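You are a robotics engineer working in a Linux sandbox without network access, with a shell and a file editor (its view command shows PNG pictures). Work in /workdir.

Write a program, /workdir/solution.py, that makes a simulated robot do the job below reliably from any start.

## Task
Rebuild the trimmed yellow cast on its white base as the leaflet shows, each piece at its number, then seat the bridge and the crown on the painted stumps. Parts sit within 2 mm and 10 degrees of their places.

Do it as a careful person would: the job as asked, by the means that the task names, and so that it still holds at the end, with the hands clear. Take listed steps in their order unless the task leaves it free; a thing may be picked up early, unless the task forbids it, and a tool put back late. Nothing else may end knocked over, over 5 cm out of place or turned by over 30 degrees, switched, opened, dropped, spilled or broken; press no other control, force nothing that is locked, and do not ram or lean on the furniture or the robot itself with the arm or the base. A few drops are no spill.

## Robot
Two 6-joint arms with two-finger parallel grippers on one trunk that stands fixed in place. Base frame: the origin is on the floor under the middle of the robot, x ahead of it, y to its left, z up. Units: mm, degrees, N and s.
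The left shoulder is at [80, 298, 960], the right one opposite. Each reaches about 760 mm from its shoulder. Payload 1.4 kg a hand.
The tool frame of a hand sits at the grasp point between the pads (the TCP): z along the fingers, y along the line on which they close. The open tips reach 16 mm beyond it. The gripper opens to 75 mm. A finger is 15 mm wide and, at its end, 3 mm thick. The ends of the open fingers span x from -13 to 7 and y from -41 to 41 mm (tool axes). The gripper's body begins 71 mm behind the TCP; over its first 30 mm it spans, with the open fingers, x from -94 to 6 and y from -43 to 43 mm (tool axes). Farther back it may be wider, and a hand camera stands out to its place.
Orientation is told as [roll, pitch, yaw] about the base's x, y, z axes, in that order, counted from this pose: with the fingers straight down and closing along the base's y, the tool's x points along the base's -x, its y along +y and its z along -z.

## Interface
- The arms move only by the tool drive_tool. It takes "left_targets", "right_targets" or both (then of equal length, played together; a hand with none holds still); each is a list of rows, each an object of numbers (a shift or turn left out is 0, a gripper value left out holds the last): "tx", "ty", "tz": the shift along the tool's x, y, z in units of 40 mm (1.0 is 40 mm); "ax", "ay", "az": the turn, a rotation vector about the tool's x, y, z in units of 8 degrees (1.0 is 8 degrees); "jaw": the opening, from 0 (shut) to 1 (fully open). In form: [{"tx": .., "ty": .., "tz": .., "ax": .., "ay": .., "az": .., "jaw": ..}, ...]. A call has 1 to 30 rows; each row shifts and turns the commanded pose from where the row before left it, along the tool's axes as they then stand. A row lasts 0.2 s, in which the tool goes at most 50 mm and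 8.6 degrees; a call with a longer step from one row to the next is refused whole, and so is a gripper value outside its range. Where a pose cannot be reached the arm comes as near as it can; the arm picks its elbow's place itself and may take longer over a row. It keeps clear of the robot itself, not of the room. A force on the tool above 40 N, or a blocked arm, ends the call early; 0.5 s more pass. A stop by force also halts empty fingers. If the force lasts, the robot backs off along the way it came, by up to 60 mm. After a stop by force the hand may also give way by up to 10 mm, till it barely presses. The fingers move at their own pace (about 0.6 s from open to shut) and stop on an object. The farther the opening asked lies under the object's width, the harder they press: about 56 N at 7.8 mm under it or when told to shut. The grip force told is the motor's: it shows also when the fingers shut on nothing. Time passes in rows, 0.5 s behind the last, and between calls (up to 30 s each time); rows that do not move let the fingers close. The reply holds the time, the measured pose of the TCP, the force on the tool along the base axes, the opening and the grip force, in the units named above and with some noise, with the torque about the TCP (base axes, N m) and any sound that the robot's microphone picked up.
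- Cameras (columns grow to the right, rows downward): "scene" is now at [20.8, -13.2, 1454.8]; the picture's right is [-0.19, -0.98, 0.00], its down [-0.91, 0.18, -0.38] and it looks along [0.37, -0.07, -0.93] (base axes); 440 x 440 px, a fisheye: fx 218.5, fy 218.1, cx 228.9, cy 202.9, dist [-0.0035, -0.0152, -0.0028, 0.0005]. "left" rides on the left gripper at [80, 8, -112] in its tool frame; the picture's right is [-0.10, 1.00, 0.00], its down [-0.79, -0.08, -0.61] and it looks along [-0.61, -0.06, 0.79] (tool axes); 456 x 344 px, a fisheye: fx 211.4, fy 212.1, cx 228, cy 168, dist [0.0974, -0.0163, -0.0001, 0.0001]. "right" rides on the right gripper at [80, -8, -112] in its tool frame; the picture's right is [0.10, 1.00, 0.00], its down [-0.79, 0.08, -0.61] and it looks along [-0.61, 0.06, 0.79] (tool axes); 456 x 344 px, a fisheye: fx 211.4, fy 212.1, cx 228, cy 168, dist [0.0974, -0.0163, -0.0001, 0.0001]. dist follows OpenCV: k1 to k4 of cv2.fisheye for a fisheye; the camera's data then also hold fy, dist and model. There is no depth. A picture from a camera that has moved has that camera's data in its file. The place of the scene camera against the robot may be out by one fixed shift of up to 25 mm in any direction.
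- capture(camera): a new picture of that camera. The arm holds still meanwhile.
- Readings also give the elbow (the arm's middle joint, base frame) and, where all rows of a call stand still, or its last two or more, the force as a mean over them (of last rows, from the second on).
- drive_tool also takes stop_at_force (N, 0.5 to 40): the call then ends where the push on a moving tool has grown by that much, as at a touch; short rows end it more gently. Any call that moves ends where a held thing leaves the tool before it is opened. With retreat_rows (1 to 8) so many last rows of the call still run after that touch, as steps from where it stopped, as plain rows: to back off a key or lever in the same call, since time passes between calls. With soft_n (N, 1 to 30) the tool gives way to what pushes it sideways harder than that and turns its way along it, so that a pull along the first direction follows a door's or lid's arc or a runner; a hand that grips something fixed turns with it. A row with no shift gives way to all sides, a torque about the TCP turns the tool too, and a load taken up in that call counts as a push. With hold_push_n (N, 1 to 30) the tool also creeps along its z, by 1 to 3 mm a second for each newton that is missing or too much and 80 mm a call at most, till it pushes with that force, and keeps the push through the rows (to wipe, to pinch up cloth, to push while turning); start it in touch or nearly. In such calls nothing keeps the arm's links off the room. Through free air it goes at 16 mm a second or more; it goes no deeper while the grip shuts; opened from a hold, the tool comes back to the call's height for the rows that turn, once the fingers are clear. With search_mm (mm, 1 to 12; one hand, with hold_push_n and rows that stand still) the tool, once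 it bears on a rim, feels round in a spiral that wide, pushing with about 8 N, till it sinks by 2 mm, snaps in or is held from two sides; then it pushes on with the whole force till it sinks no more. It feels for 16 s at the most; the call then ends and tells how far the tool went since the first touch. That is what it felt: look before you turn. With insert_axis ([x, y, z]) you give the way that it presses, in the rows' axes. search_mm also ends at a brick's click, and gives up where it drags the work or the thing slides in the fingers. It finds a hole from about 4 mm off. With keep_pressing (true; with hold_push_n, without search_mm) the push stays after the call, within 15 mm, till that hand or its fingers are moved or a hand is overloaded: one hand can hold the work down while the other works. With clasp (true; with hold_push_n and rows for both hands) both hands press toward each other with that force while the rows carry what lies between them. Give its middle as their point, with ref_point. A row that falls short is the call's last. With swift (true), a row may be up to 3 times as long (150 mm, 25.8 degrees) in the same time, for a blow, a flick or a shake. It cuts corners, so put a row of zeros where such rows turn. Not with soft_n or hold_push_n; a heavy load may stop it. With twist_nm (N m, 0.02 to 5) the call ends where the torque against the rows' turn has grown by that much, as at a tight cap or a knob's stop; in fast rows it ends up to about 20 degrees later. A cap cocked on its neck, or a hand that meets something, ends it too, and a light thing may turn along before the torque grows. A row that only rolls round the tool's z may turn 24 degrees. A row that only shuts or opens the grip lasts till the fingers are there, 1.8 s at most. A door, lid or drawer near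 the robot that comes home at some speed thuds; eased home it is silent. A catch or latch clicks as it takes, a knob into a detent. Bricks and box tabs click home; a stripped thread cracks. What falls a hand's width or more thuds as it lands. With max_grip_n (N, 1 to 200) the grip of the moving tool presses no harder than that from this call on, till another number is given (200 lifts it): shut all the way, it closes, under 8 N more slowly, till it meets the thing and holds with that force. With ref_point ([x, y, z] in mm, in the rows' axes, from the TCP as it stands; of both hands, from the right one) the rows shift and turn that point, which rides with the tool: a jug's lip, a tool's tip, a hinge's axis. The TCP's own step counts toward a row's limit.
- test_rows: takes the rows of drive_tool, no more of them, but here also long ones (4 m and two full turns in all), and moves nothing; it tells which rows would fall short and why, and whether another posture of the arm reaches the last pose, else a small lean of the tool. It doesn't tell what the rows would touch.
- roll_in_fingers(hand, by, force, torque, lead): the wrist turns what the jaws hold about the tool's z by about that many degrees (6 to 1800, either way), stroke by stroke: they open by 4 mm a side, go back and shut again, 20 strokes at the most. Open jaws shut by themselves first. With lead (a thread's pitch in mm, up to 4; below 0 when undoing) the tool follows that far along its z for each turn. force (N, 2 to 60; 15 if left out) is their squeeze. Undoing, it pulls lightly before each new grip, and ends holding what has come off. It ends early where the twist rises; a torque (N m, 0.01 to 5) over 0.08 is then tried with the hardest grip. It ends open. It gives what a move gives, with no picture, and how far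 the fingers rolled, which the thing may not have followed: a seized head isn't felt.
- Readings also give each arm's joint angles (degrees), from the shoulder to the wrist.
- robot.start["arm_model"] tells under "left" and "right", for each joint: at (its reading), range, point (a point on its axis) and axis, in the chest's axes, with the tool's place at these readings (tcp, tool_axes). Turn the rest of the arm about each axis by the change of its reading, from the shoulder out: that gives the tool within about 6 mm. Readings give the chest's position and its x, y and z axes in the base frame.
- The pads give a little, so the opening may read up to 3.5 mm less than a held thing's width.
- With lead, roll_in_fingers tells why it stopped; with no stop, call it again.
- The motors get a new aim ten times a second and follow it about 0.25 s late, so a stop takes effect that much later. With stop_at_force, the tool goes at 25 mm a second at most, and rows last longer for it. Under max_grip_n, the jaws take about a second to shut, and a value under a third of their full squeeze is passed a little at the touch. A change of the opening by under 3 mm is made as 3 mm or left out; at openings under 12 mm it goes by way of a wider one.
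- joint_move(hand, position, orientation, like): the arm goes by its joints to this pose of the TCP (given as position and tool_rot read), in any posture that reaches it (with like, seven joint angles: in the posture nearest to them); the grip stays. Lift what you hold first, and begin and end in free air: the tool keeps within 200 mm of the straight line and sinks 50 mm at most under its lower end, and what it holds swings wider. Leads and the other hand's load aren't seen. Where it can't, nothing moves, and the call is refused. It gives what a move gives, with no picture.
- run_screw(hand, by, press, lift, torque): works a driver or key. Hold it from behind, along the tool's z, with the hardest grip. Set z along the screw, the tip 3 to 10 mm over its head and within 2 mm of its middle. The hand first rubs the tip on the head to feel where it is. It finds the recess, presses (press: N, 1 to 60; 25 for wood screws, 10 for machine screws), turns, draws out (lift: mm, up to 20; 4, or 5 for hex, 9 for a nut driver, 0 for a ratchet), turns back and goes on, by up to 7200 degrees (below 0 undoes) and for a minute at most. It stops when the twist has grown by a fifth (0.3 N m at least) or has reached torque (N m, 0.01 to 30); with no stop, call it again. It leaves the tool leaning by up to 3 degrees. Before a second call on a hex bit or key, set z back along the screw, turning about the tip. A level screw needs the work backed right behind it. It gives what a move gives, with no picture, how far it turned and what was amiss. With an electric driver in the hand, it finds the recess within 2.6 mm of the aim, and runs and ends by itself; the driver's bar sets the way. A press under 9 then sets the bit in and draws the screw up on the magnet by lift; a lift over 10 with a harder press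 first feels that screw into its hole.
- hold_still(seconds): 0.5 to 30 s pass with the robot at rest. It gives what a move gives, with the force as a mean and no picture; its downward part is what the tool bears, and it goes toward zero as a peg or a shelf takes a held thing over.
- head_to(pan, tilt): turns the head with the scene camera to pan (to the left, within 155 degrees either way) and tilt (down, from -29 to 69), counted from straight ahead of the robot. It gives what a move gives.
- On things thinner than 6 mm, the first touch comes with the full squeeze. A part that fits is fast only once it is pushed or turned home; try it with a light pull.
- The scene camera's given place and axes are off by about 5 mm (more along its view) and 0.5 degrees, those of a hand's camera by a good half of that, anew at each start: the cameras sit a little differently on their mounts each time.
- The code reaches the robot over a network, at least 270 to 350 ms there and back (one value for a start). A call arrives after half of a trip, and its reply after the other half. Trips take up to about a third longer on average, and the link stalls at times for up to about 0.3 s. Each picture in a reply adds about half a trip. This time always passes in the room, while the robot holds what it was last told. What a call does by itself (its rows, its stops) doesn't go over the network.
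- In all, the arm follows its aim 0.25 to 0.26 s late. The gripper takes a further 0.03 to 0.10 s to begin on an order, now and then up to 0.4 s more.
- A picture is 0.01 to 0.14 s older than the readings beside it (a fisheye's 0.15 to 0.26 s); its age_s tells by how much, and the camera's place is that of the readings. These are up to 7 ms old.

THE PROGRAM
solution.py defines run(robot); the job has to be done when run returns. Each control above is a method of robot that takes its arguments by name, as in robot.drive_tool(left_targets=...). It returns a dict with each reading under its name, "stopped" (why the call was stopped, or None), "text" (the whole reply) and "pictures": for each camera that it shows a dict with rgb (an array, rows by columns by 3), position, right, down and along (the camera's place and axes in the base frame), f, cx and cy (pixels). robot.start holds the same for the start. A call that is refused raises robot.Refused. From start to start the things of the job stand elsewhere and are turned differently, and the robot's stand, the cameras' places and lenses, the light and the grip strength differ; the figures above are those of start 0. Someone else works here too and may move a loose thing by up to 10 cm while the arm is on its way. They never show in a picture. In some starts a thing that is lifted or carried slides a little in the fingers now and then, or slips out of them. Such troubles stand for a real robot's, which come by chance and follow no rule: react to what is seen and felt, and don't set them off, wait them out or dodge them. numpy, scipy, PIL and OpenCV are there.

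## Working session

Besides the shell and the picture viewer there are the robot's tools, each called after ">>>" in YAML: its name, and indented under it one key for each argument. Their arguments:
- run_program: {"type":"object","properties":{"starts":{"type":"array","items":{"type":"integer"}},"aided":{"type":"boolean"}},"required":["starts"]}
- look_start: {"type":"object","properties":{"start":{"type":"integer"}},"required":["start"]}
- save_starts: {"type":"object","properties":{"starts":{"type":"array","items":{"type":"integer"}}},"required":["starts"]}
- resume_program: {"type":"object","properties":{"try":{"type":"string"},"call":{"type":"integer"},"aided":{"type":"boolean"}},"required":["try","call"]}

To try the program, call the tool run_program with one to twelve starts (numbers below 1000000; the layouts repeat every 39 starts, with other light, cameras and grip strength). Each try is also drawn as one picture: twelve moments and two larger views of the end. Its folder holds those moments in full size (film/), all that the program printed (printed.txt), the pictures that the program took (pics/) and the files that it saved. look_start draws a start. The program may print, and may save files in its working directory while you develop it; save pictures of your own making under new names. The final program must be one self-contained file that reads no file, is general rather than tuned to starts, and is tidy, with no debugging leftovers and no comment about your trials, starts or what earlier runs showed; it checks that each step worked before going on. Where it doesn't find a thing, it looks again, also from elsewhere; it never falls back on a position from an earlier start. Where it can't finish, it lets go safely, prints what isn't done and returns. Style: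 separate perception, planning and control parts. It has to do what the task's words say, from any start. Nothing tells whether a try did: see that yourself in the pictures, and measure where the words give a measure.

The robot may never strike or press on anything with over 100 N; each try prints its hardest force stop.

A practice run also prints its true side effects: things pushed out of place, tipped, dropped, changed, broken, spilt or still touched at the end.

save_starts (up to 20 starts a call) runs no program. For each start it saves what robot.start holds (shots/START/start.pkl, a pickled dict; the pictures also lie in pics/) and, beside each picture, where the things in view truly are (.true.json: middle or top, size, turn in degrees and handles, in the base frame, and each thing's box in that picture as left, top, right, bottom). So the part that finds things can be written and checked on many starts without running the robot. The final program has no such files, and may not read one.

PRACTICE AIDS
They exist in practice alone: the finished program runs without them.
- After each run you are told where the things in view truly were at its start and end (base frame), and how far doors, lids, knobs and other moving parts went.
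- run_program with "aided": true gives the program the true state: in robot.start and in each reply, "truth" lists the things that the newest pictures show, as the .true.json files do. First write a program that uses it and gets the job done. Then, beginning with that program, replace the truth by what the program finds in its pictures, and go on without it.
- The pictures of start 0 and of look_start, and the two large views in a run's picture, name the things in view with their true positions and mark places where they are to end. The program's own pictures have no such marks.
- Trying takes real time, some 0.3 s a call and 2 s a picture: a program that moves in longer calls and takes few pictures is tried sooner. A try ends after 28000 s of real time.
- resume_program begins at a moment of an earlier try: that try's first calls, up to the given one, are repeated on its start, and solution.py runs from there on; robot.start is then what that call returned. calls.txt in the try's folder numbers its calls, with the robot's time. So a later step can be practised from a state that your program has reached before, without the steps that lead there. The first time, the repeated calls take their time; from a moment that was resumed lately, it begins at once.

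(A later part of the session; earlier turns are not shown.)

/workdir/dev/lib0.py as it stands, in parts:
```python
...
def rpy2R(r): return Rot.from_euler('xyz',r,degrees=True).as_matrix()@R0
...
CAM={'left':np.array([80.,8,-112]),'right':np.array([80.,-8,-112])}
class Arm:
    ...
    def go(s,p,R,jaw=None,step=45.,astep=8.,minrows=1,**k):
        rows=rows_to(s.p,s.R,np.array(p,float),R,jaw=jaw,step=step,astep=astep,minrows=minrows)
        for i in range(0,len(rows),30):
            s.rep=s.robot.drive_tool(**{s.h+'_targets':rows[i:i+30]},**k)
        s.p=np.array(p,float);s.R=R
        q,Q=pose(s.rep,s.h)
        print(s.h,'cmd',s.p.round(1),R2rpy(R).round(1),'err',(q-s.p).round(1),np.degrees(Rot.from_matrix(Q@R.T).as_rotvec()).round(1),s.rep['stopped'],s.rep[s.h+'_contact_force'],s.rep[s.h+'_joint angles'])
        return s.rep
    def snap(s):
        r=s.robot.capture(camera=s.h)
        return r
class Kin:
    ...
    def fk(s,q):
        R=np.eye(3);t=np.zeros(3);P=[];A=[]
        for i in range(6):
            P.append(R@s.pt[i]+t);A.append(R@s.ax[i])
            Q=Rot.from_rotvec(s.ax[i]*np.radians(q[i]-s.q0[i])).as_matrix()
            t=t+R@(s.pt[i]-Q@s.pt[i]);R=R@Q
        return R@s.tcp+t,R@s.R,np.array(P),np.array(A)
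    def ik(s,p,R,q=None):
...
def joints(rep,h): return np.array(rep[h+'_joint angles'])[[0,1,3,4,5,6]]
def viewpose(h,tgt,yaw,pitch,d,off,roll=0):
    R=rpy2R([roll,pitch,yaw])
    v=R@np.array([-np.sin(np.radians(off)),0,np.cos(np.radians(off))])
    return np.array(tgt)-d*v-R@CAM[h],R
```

View /workdir/dev/a.png

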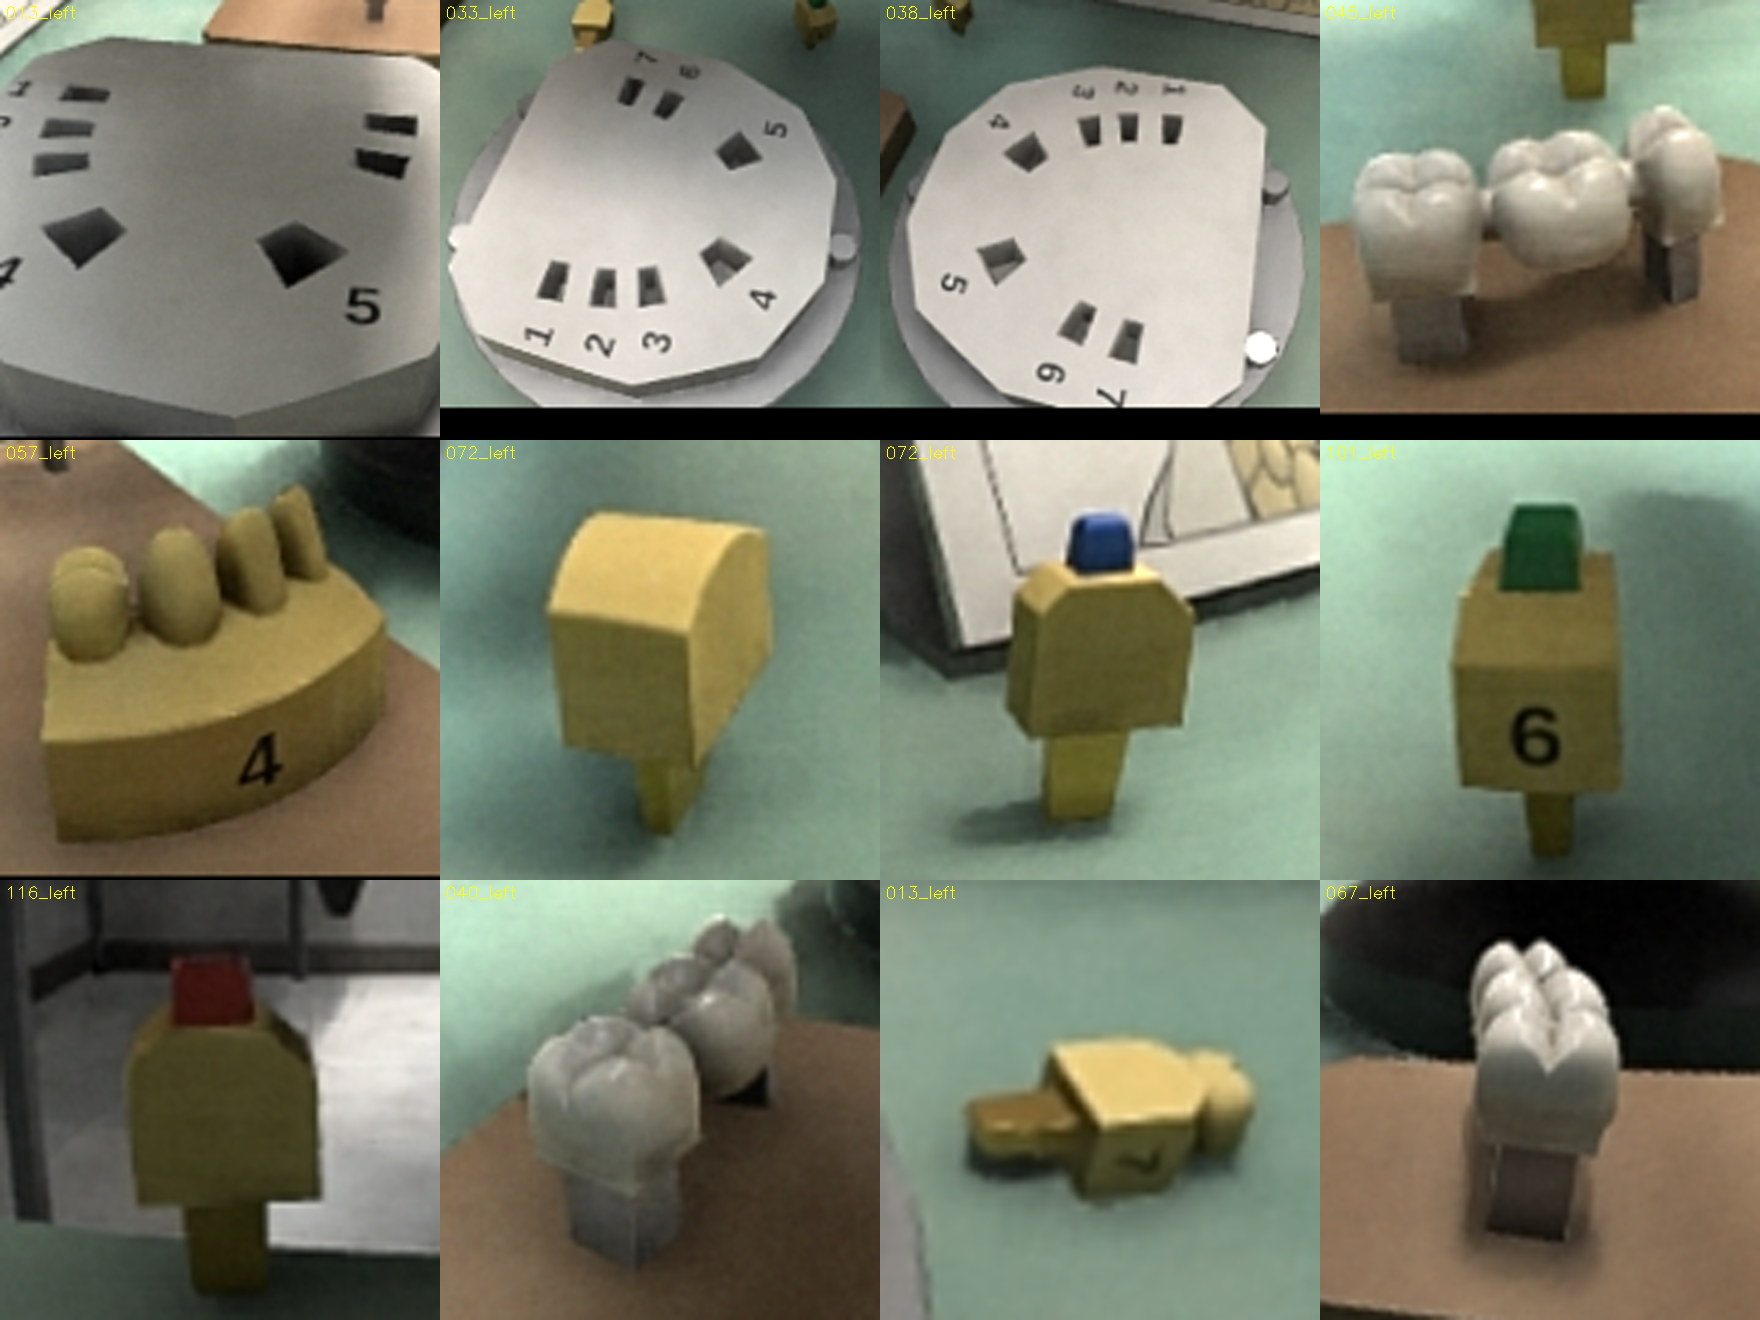

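View /workdir/dev/b.png

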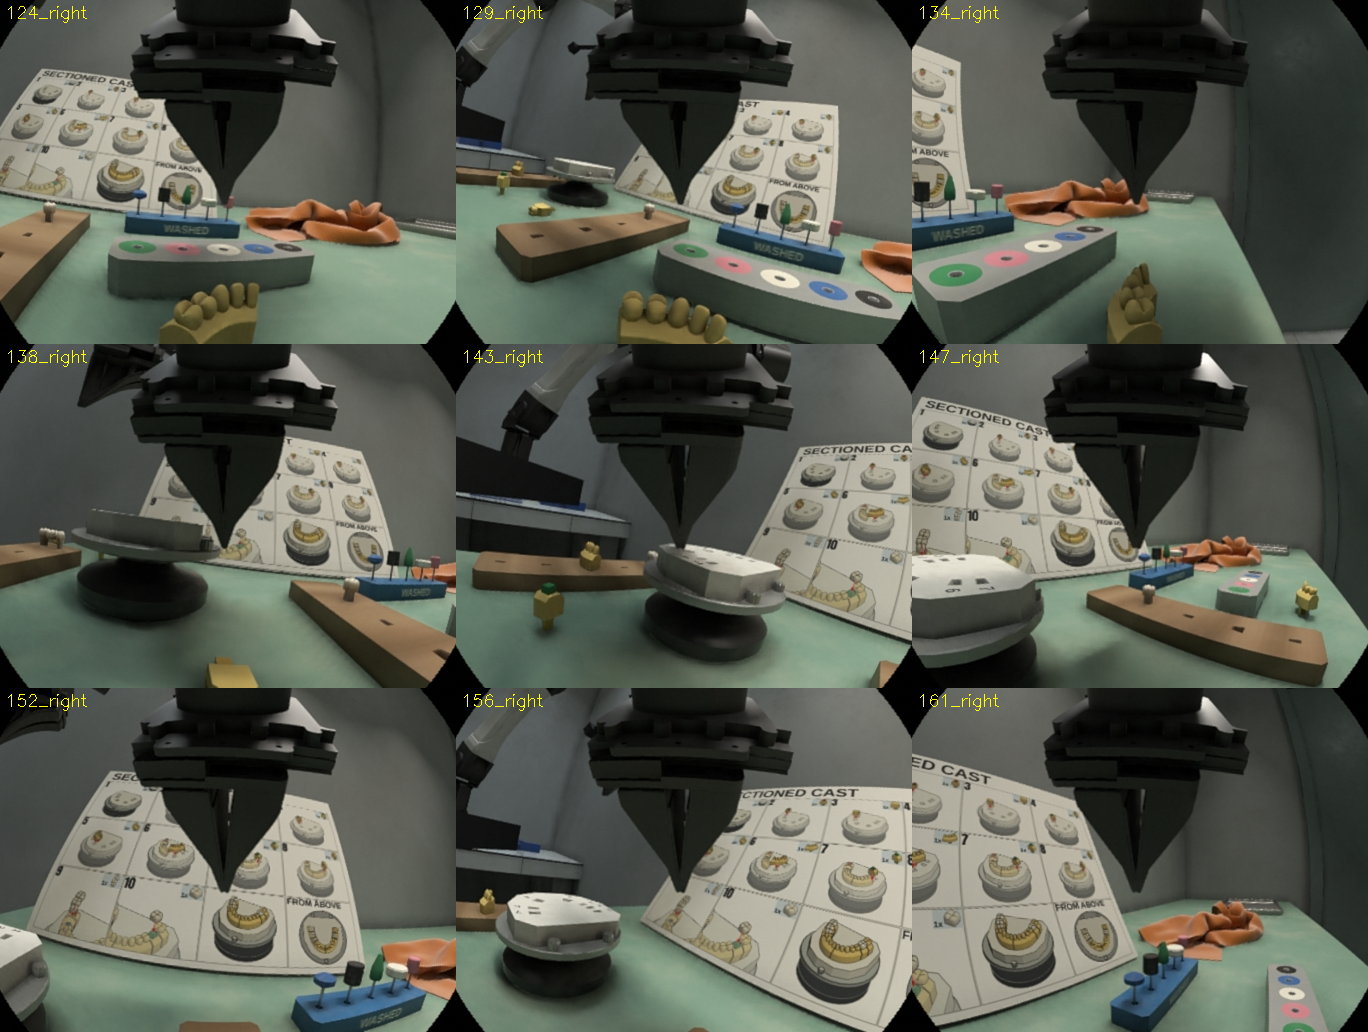

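```bash
cd /workdir; cat > dev/t.py <<'E'
import json,numpy as np
def truth(s):
    th={}
    for c in ['scene','left','right']:
        for t in json.load(open(f'shots/{s}/pics/000_{c}.true.json'))['things']:
            th[(t['name'],tuple(t['centre']))]=t
    return list(th.values())
names=['white cast base','red die','gap piece','blue die','short front piece','long front piece','green die','molar piece','porcelain bridge','porcelain crown']
for s in range(20):
    T={t['name']:t for t in truth(s)}
    o='%2d '%s
    for n in names:
        if n in T:
            t=T[n];c=t['centre']
            o+='%3d,%3d,%s%s|'%(np.hypot(c[0]-60,c[1]-300),np.hypot(c[0]-60,c[1]+300),'%4d'%t['yaw'],'L' if t['tilt']>5 else ('R' if t['foot_top_z'][0]>741 else ' '))
        else: o+=' '*13+'|'
    print(o)
import pickle
for s in range(0,20):
    d=pickle.load(open(f'shots/{s}/start.pkl','rb'))
    print(s,np.round(d['left_position']),np.round(d['right_position']),d['head pan, tilt'],[(p['f'],p['cx'],p['cy'],p['dist'][0],p['rgb'].shape[:2]) for k,p in d['pictures'].items() if k!='scene'] if s<4 else '',[(t['centre'],t['yaw']) for t in truth(s) if 'leaflet' in t['name']])
E
python3 dev/t.py
```

```text
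 0 459,557, -34 |             |468,678, -60 |420,694,  89 |344,531, -41R|416,429, 125 |329,410, 173 |504,457,  65L|367,608, -41R|             |
 1 572,492, 134 |492,562, -30 |             |515,383, 139 |467,444, -44R|599,410,   2 |             |658,451,  -9L|474,519, -44R|             |
 2 462,482, -45 |478,566,-148 |428,298,  46 |559,468, -23 |461,388,   0 |618,343, -76 |312,424, -50 |418,394, -46L|376,504, -45R|             |
 3 555,547, -33 |525,439,  40 |409,578,  88 |532,653, 128 |433,456, -48R|731,486, 126 |637,462, 145 |             |448,532, -48R|             |
 4 451,565, -54 |614,682,-141 |551,665, -67 |             |337,545, -43R|623,479,-120 |371,435, 167 |691,511, -16L|365,620, -43R|             |
 5 447,579,-132 |313,400,-119 |361,669, 113 |413,666,  32 |335,535, -45R|658,496, 154 |398,480, 174 |481,498, 144L|364,610, -45R|             |
 6 461,543, -67 |444,403,-117 |500,633, -64 |482,368, 126 |315,504, -49R|680,468, 121 |400,416, -69 |527,381, -57L|343,578, -49R|             |
 7 566,568, -66 |597,486,-145 |482,605, 125 |562,441, -40 |446,484, -46R|636,439,   9 |375,475, 118 |745,496,-115L|463,560, -46R|             |
 8 513,606,-176 |549,504,  64 |453,693, -45 |509,496, 134 |365,504, -46R|617,509, -50R|437,418, 104 |436,464,-159L|386,578, -46R|             |
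 9 533,483,  85 |488,278,  28 |423,507, -38 |511,382,  97 |420,339, -42R|768,420, -57 |539,310, -30 |584,327, -31L|405,416, -42R|             |
10 476,520,  45 |327,496, -28 |319,373, -70 |549,474,  91 |446,407,-152 |503,391,  89 |570,358,  32 |679,525,  23L|384,505, -46R|             |
11 542,638, -69 |503,525,  -5 |460,649, -87 |428,451,-109 |364,543, -47R|627,593, -44R|427,659, 166 |549,495,  97L|395,617, -47R|             |
12 563,502, -44 |538,423,  80 |455,555,  51 |503,404,-105 |418,410, -46R|663,468, -42R|530,367,   5 |733,560,-175L|422,485, -46R|             |
13 478,543, -47 |403,417,  26 |421,605,-105 |469,432,  83 |307,499, -49R|669,440,  -9 |455,392,-132 |609,413, 137L|333,571, -49R|             |
14 548,525,  39 |599,433, -32 |408,545, -48 |600,403, 134 |504,351, -54 |771,465,-158 |593,331,  46 |553,371, 167L|424,501, -45R|             |
15 517,441,-139 |606,582,  59 |             |359,415, 137 |409,471, -48R|659,523, -46R|547,363,   7 |521,544,-119L|428,547, -48R|             |
16 543,462, 150 |             |442,384, 131L|682,381,-160 |492,344, -23 |740,448, 127 |556,382,-125 |587,385, -55L|411,471, -42R|             |
17 522,447,-129 |510,343, -96 |505,539,  43 |565,317,  52 |413,425, -42R|656,429, -43R|538,556, 161 |746,573,-176L|414,500, -42R|             |
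18 463,525, -42 |378,579, -25 |315,536, -45R|473,615,-176 |365,486,  37 |557,450, -49R|459,396,-118 |393,411,  89L|327,573, -45R|             |
19 541,461,-149 |726,430, -44 |527,557, -27 |503,349,   7 |415,411, -45R|660,453, -45R|599,384, 112 |736,472,   6L|419,488, -45R|             |
0 [285. 271. 976.] [266. -55. 978.] [-11.2, 67.7] [(211.4, 228.0, 168.0, np.float64(0.0974), (344, 456)), (211.4, 228.0, 168.0, np.float64(0.0974), (344, 456))] [([703.0, 215.0, 873.0], -45.0)]
1 [314. 113. 978.] [ 248. -480.  977.] [-6.3, 58.1] [(211.4, 228.0, 168.0, np.float64(0.0974), (344, 456)), (211.4, 228.0, 168.0, np.float64(0.0974), (344, 456))] [([711.0, 30.0, 873.0], -48.0)]
2 [ 306.  131. 1012.] [ 315. -100.  978.] [-5.9, 68.8] [(211.4, 228.0, 168.0, np.float64(0.0974), (344, 456)), (211.4, 228.0, 168.0, np.float64(0.0974), (344, 456))] [([649.0, 126.0, 873.0], -50.0)]
3 [305. 134. 978.] [ 266. -459.  976.] [12.7, 68.8] [(211.4, 228.0, 168.0, np.float64(0.0974), (344, 456)), (211.4, 228.0, 168.0, np.float64(0.0974), (344, 456))] [([726.0, 145.0, 873.0], -44.0)]
4 [301. 254. 978.] [ 298. -404.  974.] [-6.5, 48.5]  [([671.0, 234.0, 873.0], -38.0)]
5 [330. 342. 978.] [ 307. -386.  975.] [1.7, 68.8]  [([707.0, 167.0, 873.0], -44.0)]
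6 [335. 212. 978.] [ 294. -412.  974.] [-7.5, 39.4]  [([672.0, 192.0, 873.0], -45.0)]
7 [ 277.  186. 1014.] [ 278. -440.  976.] [-30.3, 65.6]  []
8 [335. 210. 978.] [ 296. -413.  976.] [2.4, 53.3]  [([723.0, 218.0, 873.0], -46.0)]
9 [307. 135. 978.] [ 355. -241.  978.] [13.3, 47.0]  [([645.0, 44.0, 873.0], -44.0)]
10 [295. 156. 978.] [ 300. -146.  979.] [-29.5, 50.4]  [([653.0, 121.0, 873.0], -40.0)]
11 [293. 262. 977.] [ 302. -397.  979.] [22.1, 44.7]  []
12 [298. 148. 978.] [ 256. -470.  976.] [27.2, 47.7]  [([664.0, 73.0, 873.0], -50.0)]
13 [ 266.  200. 1034.] [ 293. -416.  976.] [-28.4, 68.8]  []
14 [304. 133. 979.] [ 308. -126.  978.] [-41.7, 64.8]  [([693.0, 61.0, 873.0], -51.0)]
15 [307. 129. 979.] [ 302. -135. 1014.] [-35.6, 47.1]  [([719.0, 140.0, 873.0], -43.0)]
16 [269.  55. 979.] [ 290. -159. 1029.] [11.5, 48.1]  []
17 [ 252.  104. 1022.] [ 296. -154.  978.] [-46.8, 56.5]  []
18 [344. 197. 977.] [ 290. -416.  977.] [6.2, 47.6]  [([633.0, 207.0, 873.0], -49.0)]
19 [314. 110. 979.] [ 248. -481. 1002.] [19.1, 48.1]  [([710.0, 53.0, 873.0], -37.0)]
```

```bash
cd /workdir; cat > dev/exp_cal.py <<'E'
def hand_pts():
    P=[]
    for x in(-94,6):
        for y in(-45,45):
            for z in(-71,-130): P.append((x,y,z))
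    for x in(-13,7):
        for y in(-5,5): P.append((x,y,16))
    for x in(60,102):
        for y in(-28,28):
            for z in(-90,-135): P.append((x,y,z))
    return np.array(P,float)
def run(robot):
    rng=np.random.default_rng(1)
    T={t['name']:t for t in robot.start['truth']}
    b=np.array(T['white cast base']['centre'])+[0,0,27]
    lf=T['cast leaflet']; c=np.array(lf['centre']); y=np.radians(lf['yaw']); ey=np.array([-np.sin(y),np.cos(y),0])
    A={h:Arm(robot,h) for h in ['left','right']}; K={h:Kin(robot.start,h) for h in A}
    HP=hand_pts(); log=[]
    park={'left':[250,380,960],'right':[250,-380,960]}
    for h,a in A.items(): a.go(park[h],rpy2R([0,0,0]),jaw=0.0,minrows=4)
    def free(p,R):
        W=HP@R.T+p
        return W[:,2].min()>812 and (((W-c)@ey+96)-(W[:,2]-740)*0.45).max()<-20
    for h,a in A.items():
        az=np.degrees(np.arctan2(b[1]-(300 if h=='left' else -300),b[0]-60))
        a.go([b[0]-20,b[1],900],rpy2R([0,-25,az]))
        n=0
        while n<45:
            R=Rot.from_euler('z',az+rng.uniform(-110,110),degrees=True).as_matrix()@rpy2R([rng.uniform(-20,20),rng.uniform(-45,10),0])
            v=R@Rot.from_euler('xy',[rng.uniform(-20,20),-rng.uniform(12,20)],degrees=True).apply([0,0,1.])
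            p=b-rng.uniform(90,190)*v-R@CAM[h]
            q,e=K[h].ik(p,R,joints(a.rep,h))
            if e>0.1 or q[2]<25 or (q-K[h].rng[:,0]).min()<5 or (K[h].rng[:,1]-q).min()<5: continue
            rv=Rot.from_matrix(a.R.T@R).as_rotvec(); ok=True; qq=joints(a.rep,h)
            for u in np.linspace(0,1,9)[1:]:
                pu=a.p+(p-a.p)*u;Ru=a.R@Rot.from_rotvec(rv*u).as_matrix()
                qq,e=K[h].ik(pu,Ru,qq)
                ok&=e<0.1 and free(pu,Ru) and qq[2]>20
            if not ok: continue
            rep=a.go(p,R)
            pic=a.snap()['pictures'][h]
            r2=robot.hold_still(seconds=0.5)
            log.append(dict(h=h,qc=q,p=p,R=R,rep={k:v for k,v in rep.items() if k!='truth'},rep2={k:v for k,v in r2.items() if k!='truth'},pic=pic))
            n+=1
        a.go([b[0]-20,b[1],900],rpy2R([0,-25,az]))
        # single joint sweeps
        q0=K[h].ik(*viewpose(h,b,az,-25,150,15))[0]
        a.go(*K[h].fk(q0)[:2])
        if h=='left':
          for j in range(6):
            for d in [3,2,1.5,1,0.5,0,-0.5,-1,-3,0]:
                q=q0.copy();q[j]+=d
                p,R=K[h].fk(q)[:2]
                rep=a.go(p,R); pic=a.snap()['pictures'][h]
                log.append(dict(h=h,qc=q,p=p,R=R,rep={k:v for k,v in rep.items() if k!='truth'},pic=pic,sweep=j))
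        a.go([b[0]-20,b[1],900],rpy2R([0,-25,az]))
        a.go(park[h],rpy2R([0,0,0]))
    pickle.dump(dict(log=log,start=robot.start),open('log.pkl','wb'))
E
cat dev/lib0.py dev/exp_cal.py | sed 's/^        print(s.h,.cmd.*$/        if s.rep["stopped"]: print(s.rep["stopped"])/' > solution.py
```

```text
(no output)
```

>>> run_program:
  starts: [2,10,18]
  aided: true

```text
start 2: the program ran to its end; ended at 543 s after 402 calls; force stops 0; side effects: none; picture: runs/007_start2/film.png
truly, at the start (base frame, mm): white cast base middle [425.0, 16.0, 767.0], turned -45.0 degrees; red die middle [483.0, 77.0, 754.0], turned -148.0 degrees; gap piece middle [260.0, -79.0, 751.0], turned 46.0 degrees; blue die middle [473.0, -78.0, 754.0], turned -23.0 degrees; short front piece middle [359.0, -52.0, 755.0], turned 0.0 degrees; long front piece middle [394.0, -220.0, 755.0], turned -76.0 degrees; green die middle [270.0, 69.0, 754.0], turned -50.0 degrees; molar piece middle [334.0, -16.0, 745.0], turned -46.0 degrees; porcelain bridge middle [375.0, 94.0, 766.0], turned -45.0 degrees; wooden die rack middle [322.0, 39.0, 753.0], turned -45.0 degrees; wooden die rack middle [491.0, -131.0, 753.0], turned -45.0 degrees; bur stand middle [568.0, -235.0, 751.0], turned -45.0 degrees; black sanding drum middle [634.0, -131.0, 767.0], turned -45.0 degrees; cast leaflet middle [649.0, 126.0, 873.0], turned -50.0 degrees; blue drying rack middle [653.0, -151.0, 749.0], turned -45.0 degrees
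truly, at the end (base frame, mm): white cast base middle [425.0, 16.0, 767.0], turned -45.0 degrees; red die middle [483.0, 77.0, 754.0], turned -148.0 degrees; gap piece middle [260.0, -79.0, 751.0], turned 46.0 degrees; blue die middle [473.0, -78.0, 754.0], turned -23.0 degrees; short front piece middle [359.0, -52.0, 755.0], turned 0.0 degrees; long front piece middle [394.0, -220.0, 755.0], turned -76.0 degrees; green die middle [270.0, 69.0, 754.0], turned -50.0 degrees; molar piece middle [334.0, -16.0, 745.0], turned -46.0 degrees; porcelain bridge middle [375.0, 94.0, 766.0], turned -45.0 degrees; wooden die rack middle [322.0, 39.0, 753.0], turned -45.0 degrees; bur stand middle [568.0, -235.0, 751.0], turned -45.0 degrees; wooden die rack middle [491.0, -131.0, 753.0], turned -45.0 degrees

start 10: the program ran to its end; ended at 511 s after 402 calls; force stops 0; side effects: none; picture: runs/007_start10/film.png
truly, at the start (base frame, mm): white cast base middle [457.0, 36.0, 767.0], turned 45.0 degrees; red die middle [331.0, 116.0, 754.0], turned -28.0 degrees; gap piece middle [233.0, 31.0, 751.0], turned -70.0 degrees; blue die middle [472.0, -64.0, 754.0], turned 91.0 degrees; short front piece middle [363.0, -28.0, 755.0], turned -152.0 degrees; long front piece middle [386.0, -84.0, 755.0], turned 89.0 degrees; green die middle [392.0, -164.0, 754.0], turned 32.0 degrees; molar piece middle [565.0, -155.0, 745.0], turned 23.0 degrees; porcelain bridge middle [382.0, 90.0, 766.0], turned -46.0 degrees; wooden die rack middle [328.0, 36.0, 753.0], turned -46.0 degrees; wooden die rack middle [491.0, -131.0, 753.0], turned -45.0 degrees; bur stand middle [568.0, -236.0, 751.0], turned -45.0 degrees; black sanding drum middle [634.0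, -131.0, 767.0], turned -45.0 degrees; cast leaflet middle [653.0, 121.0, 873.0], turned -40.0 degrees; blue drying rack middle [653.0, -151.0, 749.0], turned -45.0 degrees; white felt wheel middle [672.0, -170.0, 763.0], turned -45.0 degrees
truly, at the end (base frame, mm): white cast base middle [457.0, 36.0, 767.0], turned 45.0 degrees; red die middle [331.0, 116.0, 754.0], turned -28.0 degrees; gap piece middle [233.0, 31.0, 751.0], turned -70.0 degrees; blue die middle [472.0, -64.0, 754.0], turned 91.0 degrees; short front piece middle [363.0, -28.0, 755.0], turned -152.0 degrees; long front piece middle [386.0, -84.0, 755.0], turned 89.0 degrees; green die middle [392.0, -164.0, 754.0], turned 32.0 degrees; molar piece middle [565.0, -155.0, 745.0], turned 23.0 degrees; porcelain bridge middle [382.0, 90.0, 766.0], turned -46.0 degrees; porcelain crown middle [518.0, -104.0, 766.0], turned -45.0 degrees; wooden die rack middle [491.0, -131.0, 753.0], turned -45.0 degrees; bur stand middle [568.0, -236.0, 751.0], turned -45.0 degrees; wooden die rack middle [328.0, 36.0, 753.0], turned -46.0 degrees

start 18: the program ran to its end; ended at 551 s after 402 calls; force stops 0; side effects: none; picture: runs/007_start18/film.png
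truly, at the start (base frame, mm): white cast base middle [451.0, 51.0, 767.0], turned -42.0 degrees; red die middle [412.0, 160.0, 754.0], turned -25.0 degrees; gap piece middle [341.0, 157.0, 756.0], turned -45.0 degrees; blue die middle [502.0, 129.0, 754.0], turned -176.0 degrees; short front piece middle [356.0, 86.0, 755.0], turned 37.0 degrees; long front piece middle [459.0, -90.0, 760.0], turned -49.0 degrees; green die middle [363.0, -45.0, 754.0], turned -118.0 degrees; molar piece middle [328.0, 12.0, 745.0], turned 89.0 degrees; porcelain bridge middle [367.0, 185.0, 766.0], turned -45.0 degrees; wooden die rack middle [314.0, 130.0, 753.0], turned -45.0 degrees; cast leaflet middle [633.0, 207.0, 873.0], turned -49.0 degrees; wooden die rack middle [487.0, -67.0, 753.0], turned -49.0 degrees; bur stand middle [568.0, -165.0, 751.0], turned -45.0 degrees
truly, at the end (base frame, mm): white cast base middle [451.0, 51.0, 767.0], turned -42.0 degrees; red die middle [412.0, 160.0, 754.0], turned -25.0 degrees; gap piece middle [341.0, 157.0, 756.0], turned -45.0 degrees; blue die middle [502.0, 129.0, 754.0], turned -176.0 degrees; short front piece middle [356.0, 86.0, 755.0], turned 37.0 degrees; long front piece middle [459.0, -90.0, 760.0], turned -49.0 degrees; green die middle [363.0, -45.0, 754.0], turned -118.0 degrees; molar piece middle [328.0, 12.0, 745.0], turned 89.0 degrees; porcelain bridge middle [367.0, 185.0, 766.0], turned -45.0 degrees; porcelain crown middle [516.0, -42.0, 766.0], turned -49.0 degrees; wooden die rack middle [314.0, 130.0, 753.0], turned -45.0 degrees; bur stand middle [568.0, -165.0, 751.0], turned -45.0 degrees; cast leaflet middle [633.0, 207.0, 873.0], turned -49.0 degrees; wooden die rack middle [487.0, -67.0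, 753.0], turned -49.0 degrees
```

```bash
cd /workdir; ls runs/*/log.pkl
```

```text
runs/007_start10/log.pkl
runs/007_start18/log.pkl
runs/007_start2/log.pkl
```

```bash
cd /workdir; cat > dev/t.py <<'E'
import sys; sys.path.insert(0,'dev')
from lib0 import *
np.set_printoptions(suppress=True,precision=2,linewidth=160)
for s in [2,10,18]:
    D=pickle.load(open(f'runs/007_start{s}/log.pkl','rb')); log=D['log']
    for h in ['left','right']:
        K=Kin(D['start'],h)
        L=[l for l in log if l['h']==h and 'sweep' not in l]
        qc=np.array([l['qc'] for l in L]); qm=np.array([joints(l['rep'],h) for l in L]); qm2=np.array([joints(l['rep2'],h) for l in L])
        # direction of last motion
        dirs=[]
        for a,b in zip(L[:-1],L[1:]):
            rv=Rot.from_matrix(a['R'].T@b['R']).as_rotvec()
            q,_=K.ik(a['p']+(b['p']-a['p'])*0.8,a['R']@Rot.from_rotvec(rv*0.8).as_matrix(),b['qc'])
            dirs.append(b['qc']-q)
        dirs=np.array(dirs); e=(qm-qc)[1:]; e2=(qm2-qc)[1:]
        print(s,h)
        for j in range(6):
            m=dirs[:,j]>0.7;n=dirs[:,j]<-0.7
            print('  j',j,'up %.2f±%.2f -> %.2f'%(e[m,j].mean(),e[m,j].std(),e2[m,j].mean()),' down %.2f±%.2f -> %.2f'%(e[n,j].mean(),e[n,j].std(),e2[n,j].mean()))
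    if s==2:
      for j in range(6):
        L=[l for l in log if l.get('sweep')==j]
        print(j,np.array([l['qc'][j] for l in L])-L[5]['qc'][j]);print(' ',np.array([joints(l['rep'],'left')[j] for l in L])-L[5]['qc'][j])
E
python3 dev/t.py 2>/dev/null
```

```text
2 left
  j 0 up -0.21±0.06 -> -0.19  down 0.33±0.08 -> 0.29
  j 1 up -0.75±0.38 -> -0.71  down 0.98±0.26 -> 0.95
  j 2 up -0.80±0.45 -> -0.65  down 0.65±0.52 -> 0.55
  j 3 up -0.46±0.37 -> -0.37  down 0.62±0.30 -> 0.58
  j 4 up -0.50±0.20 -> -0.49  down 0.45±0.24 -> 0.40
  j 5 up -0.31±0.16 -> -0.27  down 0.55±0.19 -> 0.49
2 right
  j 0 up -0.33±0.07 -> -0.30  down 0.18±0.09 -> 0.15
  j 1 up -0.57±0.33 -> -0.57  down 1.09±0.12 -> 1.06
  j 2 up -0.74±0.43 -> -0.59  down 0.34±0.65 -> 0.23
  j 3 up -0.27±0.51 -> -0.27  down 0.60±0.58 -> 0.61
  j 4 up -0.66±0.22 -> -0.64  down 0.27±0.18 -> 0.26
  j 5 up -0.77±0.21 -> -0.75  down 0.06±0.20 -> 0.03
0 [ 3.   2.   1.5  1.   0.5  0.  -0.5 -1.  -3.   0. ]
  [ 2.82  2.42  1.92  1.52  0.82  0.52 -0.08 -0.68 -2.68 -0.28]
1 [ 3.   2.   1.5  1.   0.5  0.  -0.5 -1.  -3.   0. ]
  [ 2.48  2.38  2.38  2.28  1.78  1.18  0.58 -0.02 -2.32 -1.02]
2 [ 3.   2.   1.5  1.   0.5  0.  -0.5 -1.  -3.   0. ]
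  [ 2.34  2.24  1.64  1.44  0.84  0.34 -0.06 -0.86 -2.86 -0.46]
3 [ 3.   2.   1.5  1.   0.5  0.  -0.5 -1.  -3.   0. ]
  [ 2.77  2.67  2.57  1.67  1.67  0.87  0.47 -0.53 -2.53 -0.53]
4 [ 3.   2.   1.5  1.   0.5  0.  -0.5 -1.  -3.   0. ]
  [ 2.88  2.58  2.28  1.58  1.28  0.88  0.18 -0.22 -2.22 -0.22]
5 [ 3.   2.   1.5  1.   0.5  0.  -0.5 -1.  -3.   0. ]
  [ 2.9  2.5  2.2  1.8  1.3  0.8  0.3 -0.6 -2.4 -0.1]
10 left
  j 0 up -0.24±0.11 -> -0.18  down 0.28±0.08 -> 0.23
  j 1 up -0.78±0.41 -> -0.74  down 1.02±0.17 -> 0.98
  j 2 up -0.63±0.40 -> -0.45  down 0.76±0.59 -> 0.54
  j 3 up -0.39±0.46 -> -0.36  down 0.47±0.33 -> 0.43
  j 4 up -0.31±0.15 -> -0.27  down 0.61±0.15 -> 0.62
  j 5 up -0.42±0.14 -> -0.36  down 0.55±0.14 -> 0.51
10 right
  j 0 up -0.28±0.10 -> -0.26  down 0.28±0.07 -> 0.25
  j 1 up -0.87±0.37 -> -0.81  down 1.02±0.12 -> 1.01
  j 2 up -0.77±0.41 -> -0.60  down 1.05±0.54 -> 0.90
  j 3 up -0.83±0.45 -> -0.73  down 0.59±0.28 -> 0.49
  j 4 up -0.52±0.19 -> -0.50  down 0.36±0.19 -> 0.34
  j 5 up -0.53±0.17 -> -0.51  down 0.32±0.16 -> 0.28
18 left
  j 0 up -0.31±0.07 -> -0.28  down 0.28±0.10 -> 0.23
  j 1 up -0.82±0.30 -> -0.76  down 1.02±0.20 -> 1.01
  j 2 up -0.81±0.46 -> -0.69  down 0.85±0.52 -> 0.64
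  j 3 up -0.64±0.32 -> -0.50  down 0.61±0.42 -> 0.54
  j 4 up -0.37±0.17 -> -0.33  down 0.44±0.20 -> 0.41
  j 5 up -0.43±0.16 -> -0.38  down 0.48±0.18 -> 0.41
18 right
  j 0 up -0.28±0.09 -> -0.25  down 0.33±0.09 -> 0.31
  j 1 up -0.70±0.38 -> -0.65  down 1.08±0.22 -> 1.06
  j 2 up -0.70±0.30 -> -0.58  down 0.67±0.54 -> 0.57
  j 3 up -0.47±0.47 -> -0.39  down 0.64±0.44 -> 0.58
  j 4 up -0.55±0.20 -> -0.55  down 0.49±0.19 -> 0.47
  j 5 up -0.75±0.18 -> -0.73  down 0.20±0.22 -> 0.17
```

```bash
cd /workdir; cat > dev/vis0.py <<'E'
import numpy as np, cv2
from scipy.spatial.transform import Rotation as Rot
def T_(R,p):
    T=np.eye(4);T[:3,:3]=R;T[:3,3]=p;return T
def inv(T): return T_(T[:3,:3].T,-T[:3,:3].T@T[:3,3])
def app(T,P): return np.asarray(P)@T[:3,:3].T+T[:3,3]
def se3(x): return T_(Rot.from_rotvec(x[3:]).as_matrix(),x[:3])
def lg(T): return np.r_[T[:3,3],Rot.from_matrix(T[:3,:3]).as_rotvec()]
def Tz(yaw,p): return T_(Rot.from_euler('z',yaw,degrees=True).as_matrix(),p)
def campose(pic):
    return T_(Rot.from_matrix(np.array([pic['right'],pic['down'],pic['along']]).T).as_matrix(),pic['position'])
def proj(pic,P):
    r=np.hypot(P[...,0],P[...,1])+1e-9; t=np.arctan2(r,P[...,2]); k=pic['dist'];t2=t*t
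    d=t*(1+t2*(k[0]+t2*(k[1]+t2*(k[2]+t2*k[3]))))/r
    return np.stack([pic['f']*d*P[...,0]+pic['cx'],pic['fy']*d*P[...,1]+pic['cy']],-1)
def rays(pic,uv):
    x=(uv[...,0]-pic['cx'])/pic['f'];y=(uv[...,1]-pic['cy'])/pic['fy'];d=np.hypot(x,y)+1e-9;t=d.copy();k=pic['dist']
    for _ in range(8):
        t2=t*t;t=d/(1+t2*(k[0]+t2*(k[1]+t2*(k[2]+t2*k[3]))))
    s=np.sin(t)/d
    return np.stack([x*s,y*s,np.cos(t)],-1)
def ortho(pic,Tcb,half=52,res=0.1,z=0):
    g=np.arange(-half,half,res)+res/2
    X,Y=np.meshgrid(g,-g)
    uv=proj(pic,app(Tcb,np.stack([X,Y,0*X+z],-1))).astype(np.float32)
    return cv2.remap(pic['rgb'],uv[...,0],uv[...,1],cv2.INTER_CUBIC)
E
cat > dev/t.py <<'E'
import sys; sys.path.insert(0,'dev')
from lib0 import *; from vis0 import *
D=pickle.load(open(f'runs/007_start2/log.pkl','rb')); log=D['log']
B=Tz(-45,[425,16,794])
sc=[]
for i,l in enumerate(log):
    if 'sweep' in l: continue
    C=inv(B)@campose(l['pic']); d=np.linalg.norm(C[:3,3]); sc.append((d/(C[2,3]/d)**2,i))
sc.sort()
ims=[]
for _,i in sc[:8]:
    pic=log[i]['pic']; im=ortho(pic,inv(campose(pic))@B,half=66,res=0.3)
    cv2.putText(im,f'{i} {log[i]["h"]}',(5,18),0,0.6,(255,255,0),1); ims.append(im)
cv2.imwrite('dev/a.png',np.vstack([np.hstack(ims[:4]),np.hstack(ims[4:])])[...,::-1])
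E
python3 dev/t.py
```

```text
(no output)
```

View /workdir/dev/a.png

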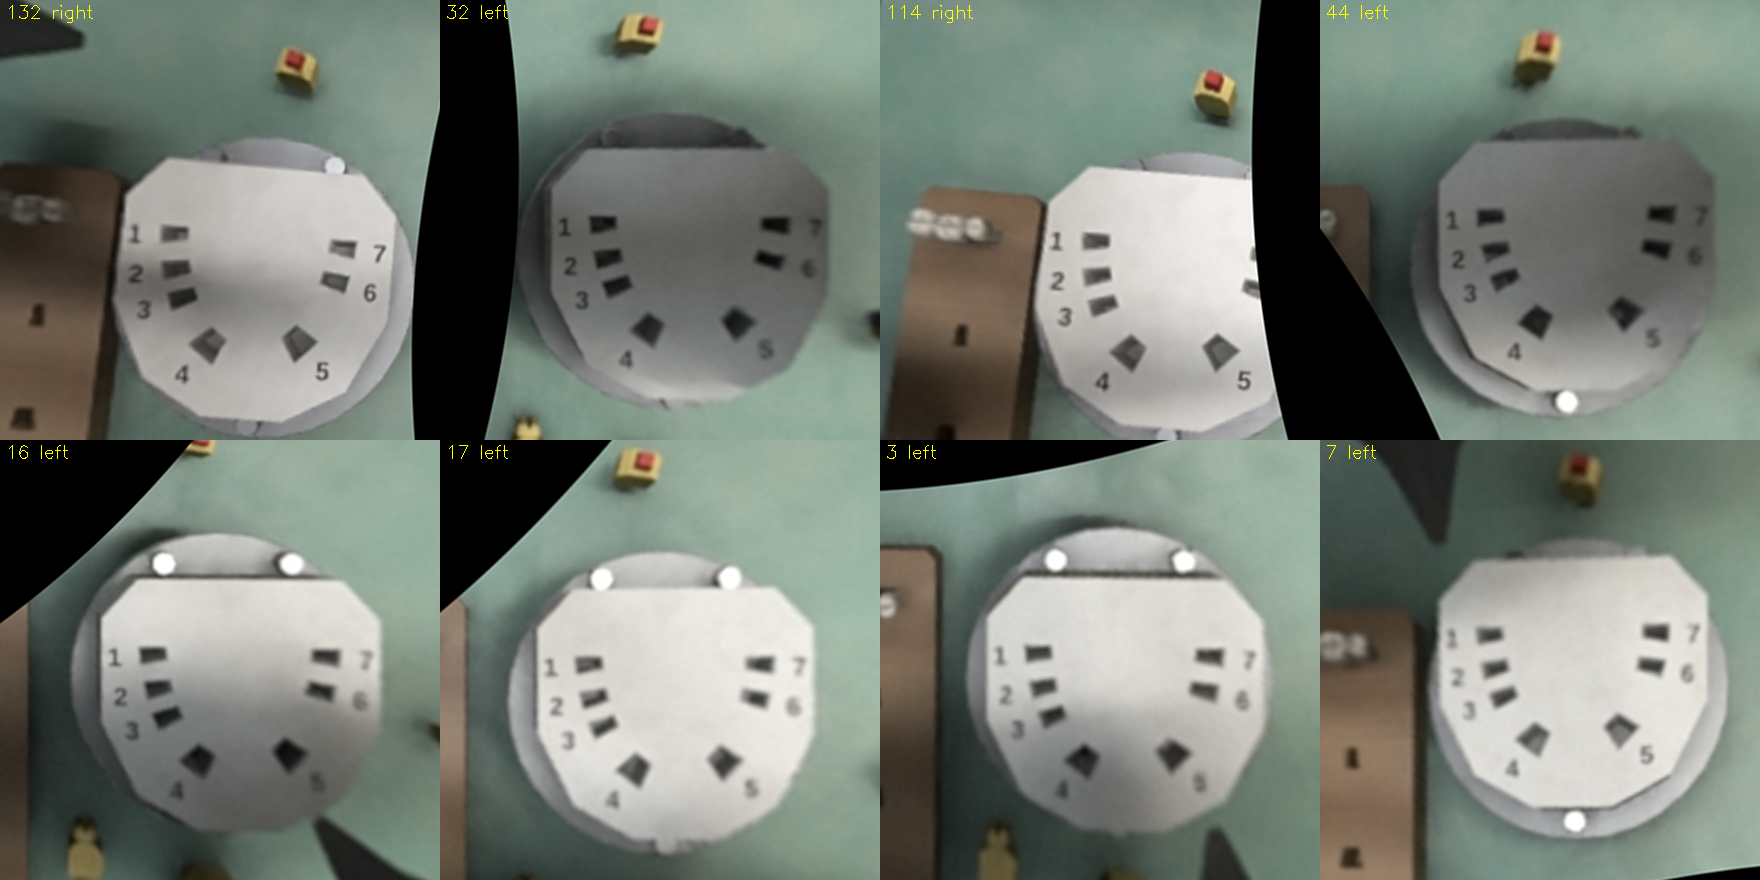

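```bash
cd /workdir; cat > dev/t.py <<'E'
# dense ortho bundle alignment -> mean texture of the base top
import sys; sys.path.insert(0,'dev')
from lib0 import *; from vis0 import *
from scipy.optimize import least_squares
from scipy import ndimage as ndi
res=0.25; half=48
g=np.arange(-half,half,res)+res/2; X,Y=np.meshgrid(g,-g)
def hp(im):
    L=np.log(im.astype(np.float32).mean(2)+3); return L-cv2.GaussianBlur(L,(0,0),3/res)
D=pickle.load(open(f'runs/007_start2/log.pkl','rb')); log=D['log']
B=Tz(-45,[425,16,794])
pic=log[16]['pic']; T0=inv(campose(pic))@B@Tz(0,[6.2,-12,0])
tm=hp(ortho(pic,T0,half,res))
out=np.array([(-42,25),(-31,36),(31,36),(42,25),(42,-7),(35,-23),(24,-35),(11,-40),(-11,-40),(-24,-35),(-35,-23),(-42,-7)])
m=np.zeros(X.shape,np.uint8); cv2.fillPoly(m,[np.int32(np.c_[(out[:,0]*.97+half)/res,(half-out[:,1]*.97)/res])],1); m=m>0
views=[]
for s,B in [(2,Tz(-45,[425,16,794])),(10,Tz(45,[457,36,794])),(18,Tz(-42,[451,51,794]))]:
    D=pickle.load(open(f'runs/007_start{s}/log.pkl','rb'))
    for i,l in enumerate(D['log']):
        pic=l['pic']; T=inv(campose(pic))@B
        best=(-1,)
        for dz in (-12,-6,0,6,12):
          big=cv2.resize(hp(ortho(pic,T,80,res,z=dz)),None,fx=.25,fy=.25,interpolation=cv2.INTER_AREA)
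          t=cv2.resize(tm*m,None,fx=.25,fy=.25,interpolation=cv2.INTER_AREA)
          for a in(-6,-3,0,3,6):
            tr=cv2.warpAffine(t,cv2.getRotationMatrix2D((47.5,47.5),a,1),(96,96))
            r=cv2.matchTemplate(np.clip(big,-.25,.1),np.clip(tr,-.25,.1),cv2.TM_CCOEFF_NORMED); _,v,_,loc=cv2.minMaxLoc(r)
            if v>best[0]: best=(v,a,loc,dz)
        v,a,loc,dz=best
        views.append(dict(s=s,i=i,pic=pic,T=T@Tz(a,[loc[0]-32,32-loc[1],dz]),v=v))
print(np.round(np.percentile([v['v'] for v in views],[0,5,25,50,100]),2))
pickle.dump([(v['s'],v['i'],v['T'],v['v']) for v in views],open('dev/init_views.pkl','wb'))
E
time python3 dev/t.py
```

```text
[0.25 0.41 0.5  0.55 0.69]
real	1m41.590s
user	1m38.913s
sys	0m11.151s
```

```bash
cd /workdir; python3 - <<'E'
import pickle,numpy as np,cv2
np.set_printoptions(linewidth=200)
ims=[]
for s in (2,10,18):
    D=pickle.load(open(f'runs/007_start{s}/log.pkl','rb'))
    for i in (16,132):
        p=D['log'][i]['pic'];im=p['rgb']
        print(s,p['f'],p['fy'],p['cx'],p['cy'],p['dist'],p['age_s'])
        print(im[160,205:250,1])
        ims.append(cv2.resize(im[100:175,190:265],None,fx=4,fy=4,interpolation=cv2.INTER_NEAREST))
cv2.imwrite('dev/a.png',np.hstack(ims)[...,::-1])
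E
```

```text
2 211.4 212.1 228.0 168.0 [ 0.0974 -0.0163 -0.0001  0.0001] 0.243
[153 143 116  76  40  29  28  28  30  30  30  30  30  31  30  29  29  30  29  29  31  30  28  38  68 108 135 147 150 149 148 148 148 148 147 146 146 146 146 145 145 145 143 144 143]
2 211.4 212.1 228.0 168.0 [ 0.0974 -0.0163 -0.0001  0.0001] 0.218
[114 115 118 118 120 121 122 123 124 124 125 125 125 125 125 122 105  59  38  36  36  36  37  35  34  36  36  38  38  38  38  37  35  37  57 102 113 113 112 111 110 109 108 108 106]
10 211.4 212.1 228.0 168.0 [ 0.0974 -0.0163 -0.0001  0.0001] 0.24
[174 175 175 175 175 175 172 172 172 172 173 174 168 141  95  48  22  20  22  23  23  22  24  22  22  23  21  21  23  23  21  20  22  40  85 132 157 165 164 161 162 162 161 162 162]
10 211.4 212.1 228.0 168.0 [ 0.0974 -0.0163 -0.0001  0.0001] 0.158
[163 164 166 159 161 159 160 162 161 160 136  78  36  28  27  29  31  34  33  27  27  33  28  28  29  30  29  24  56 122 155 159 159 145 125 114 146 160 156 153 157 160 157 158 153]
18 211.4 212.1 228.0 168.0 [ 0.0974 -0.0163 -0.0001  0.0001] 0.19
[61 62 62 59 60 62 61 59 46 31 29 25 20 28 31 28 29 36 33 34 32 29 27 28 30 34 44 56 72 74 74 76 68 73 74 74 74 76 78 77 72 76 79 82 77]
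18 211.4 212.1 228.0 168.0 [ 0.0974 -0.0163 -0.0001  0.0001] 0.23
[148 147 146 146 147 144 144 142 142 141 140 140 138 127 117  95  62  44  43  44  45  45  46  46  47  47  47  47  49  49  48  45  44  44  44  58  94 102 100 101  99  98  98  97  95]
```

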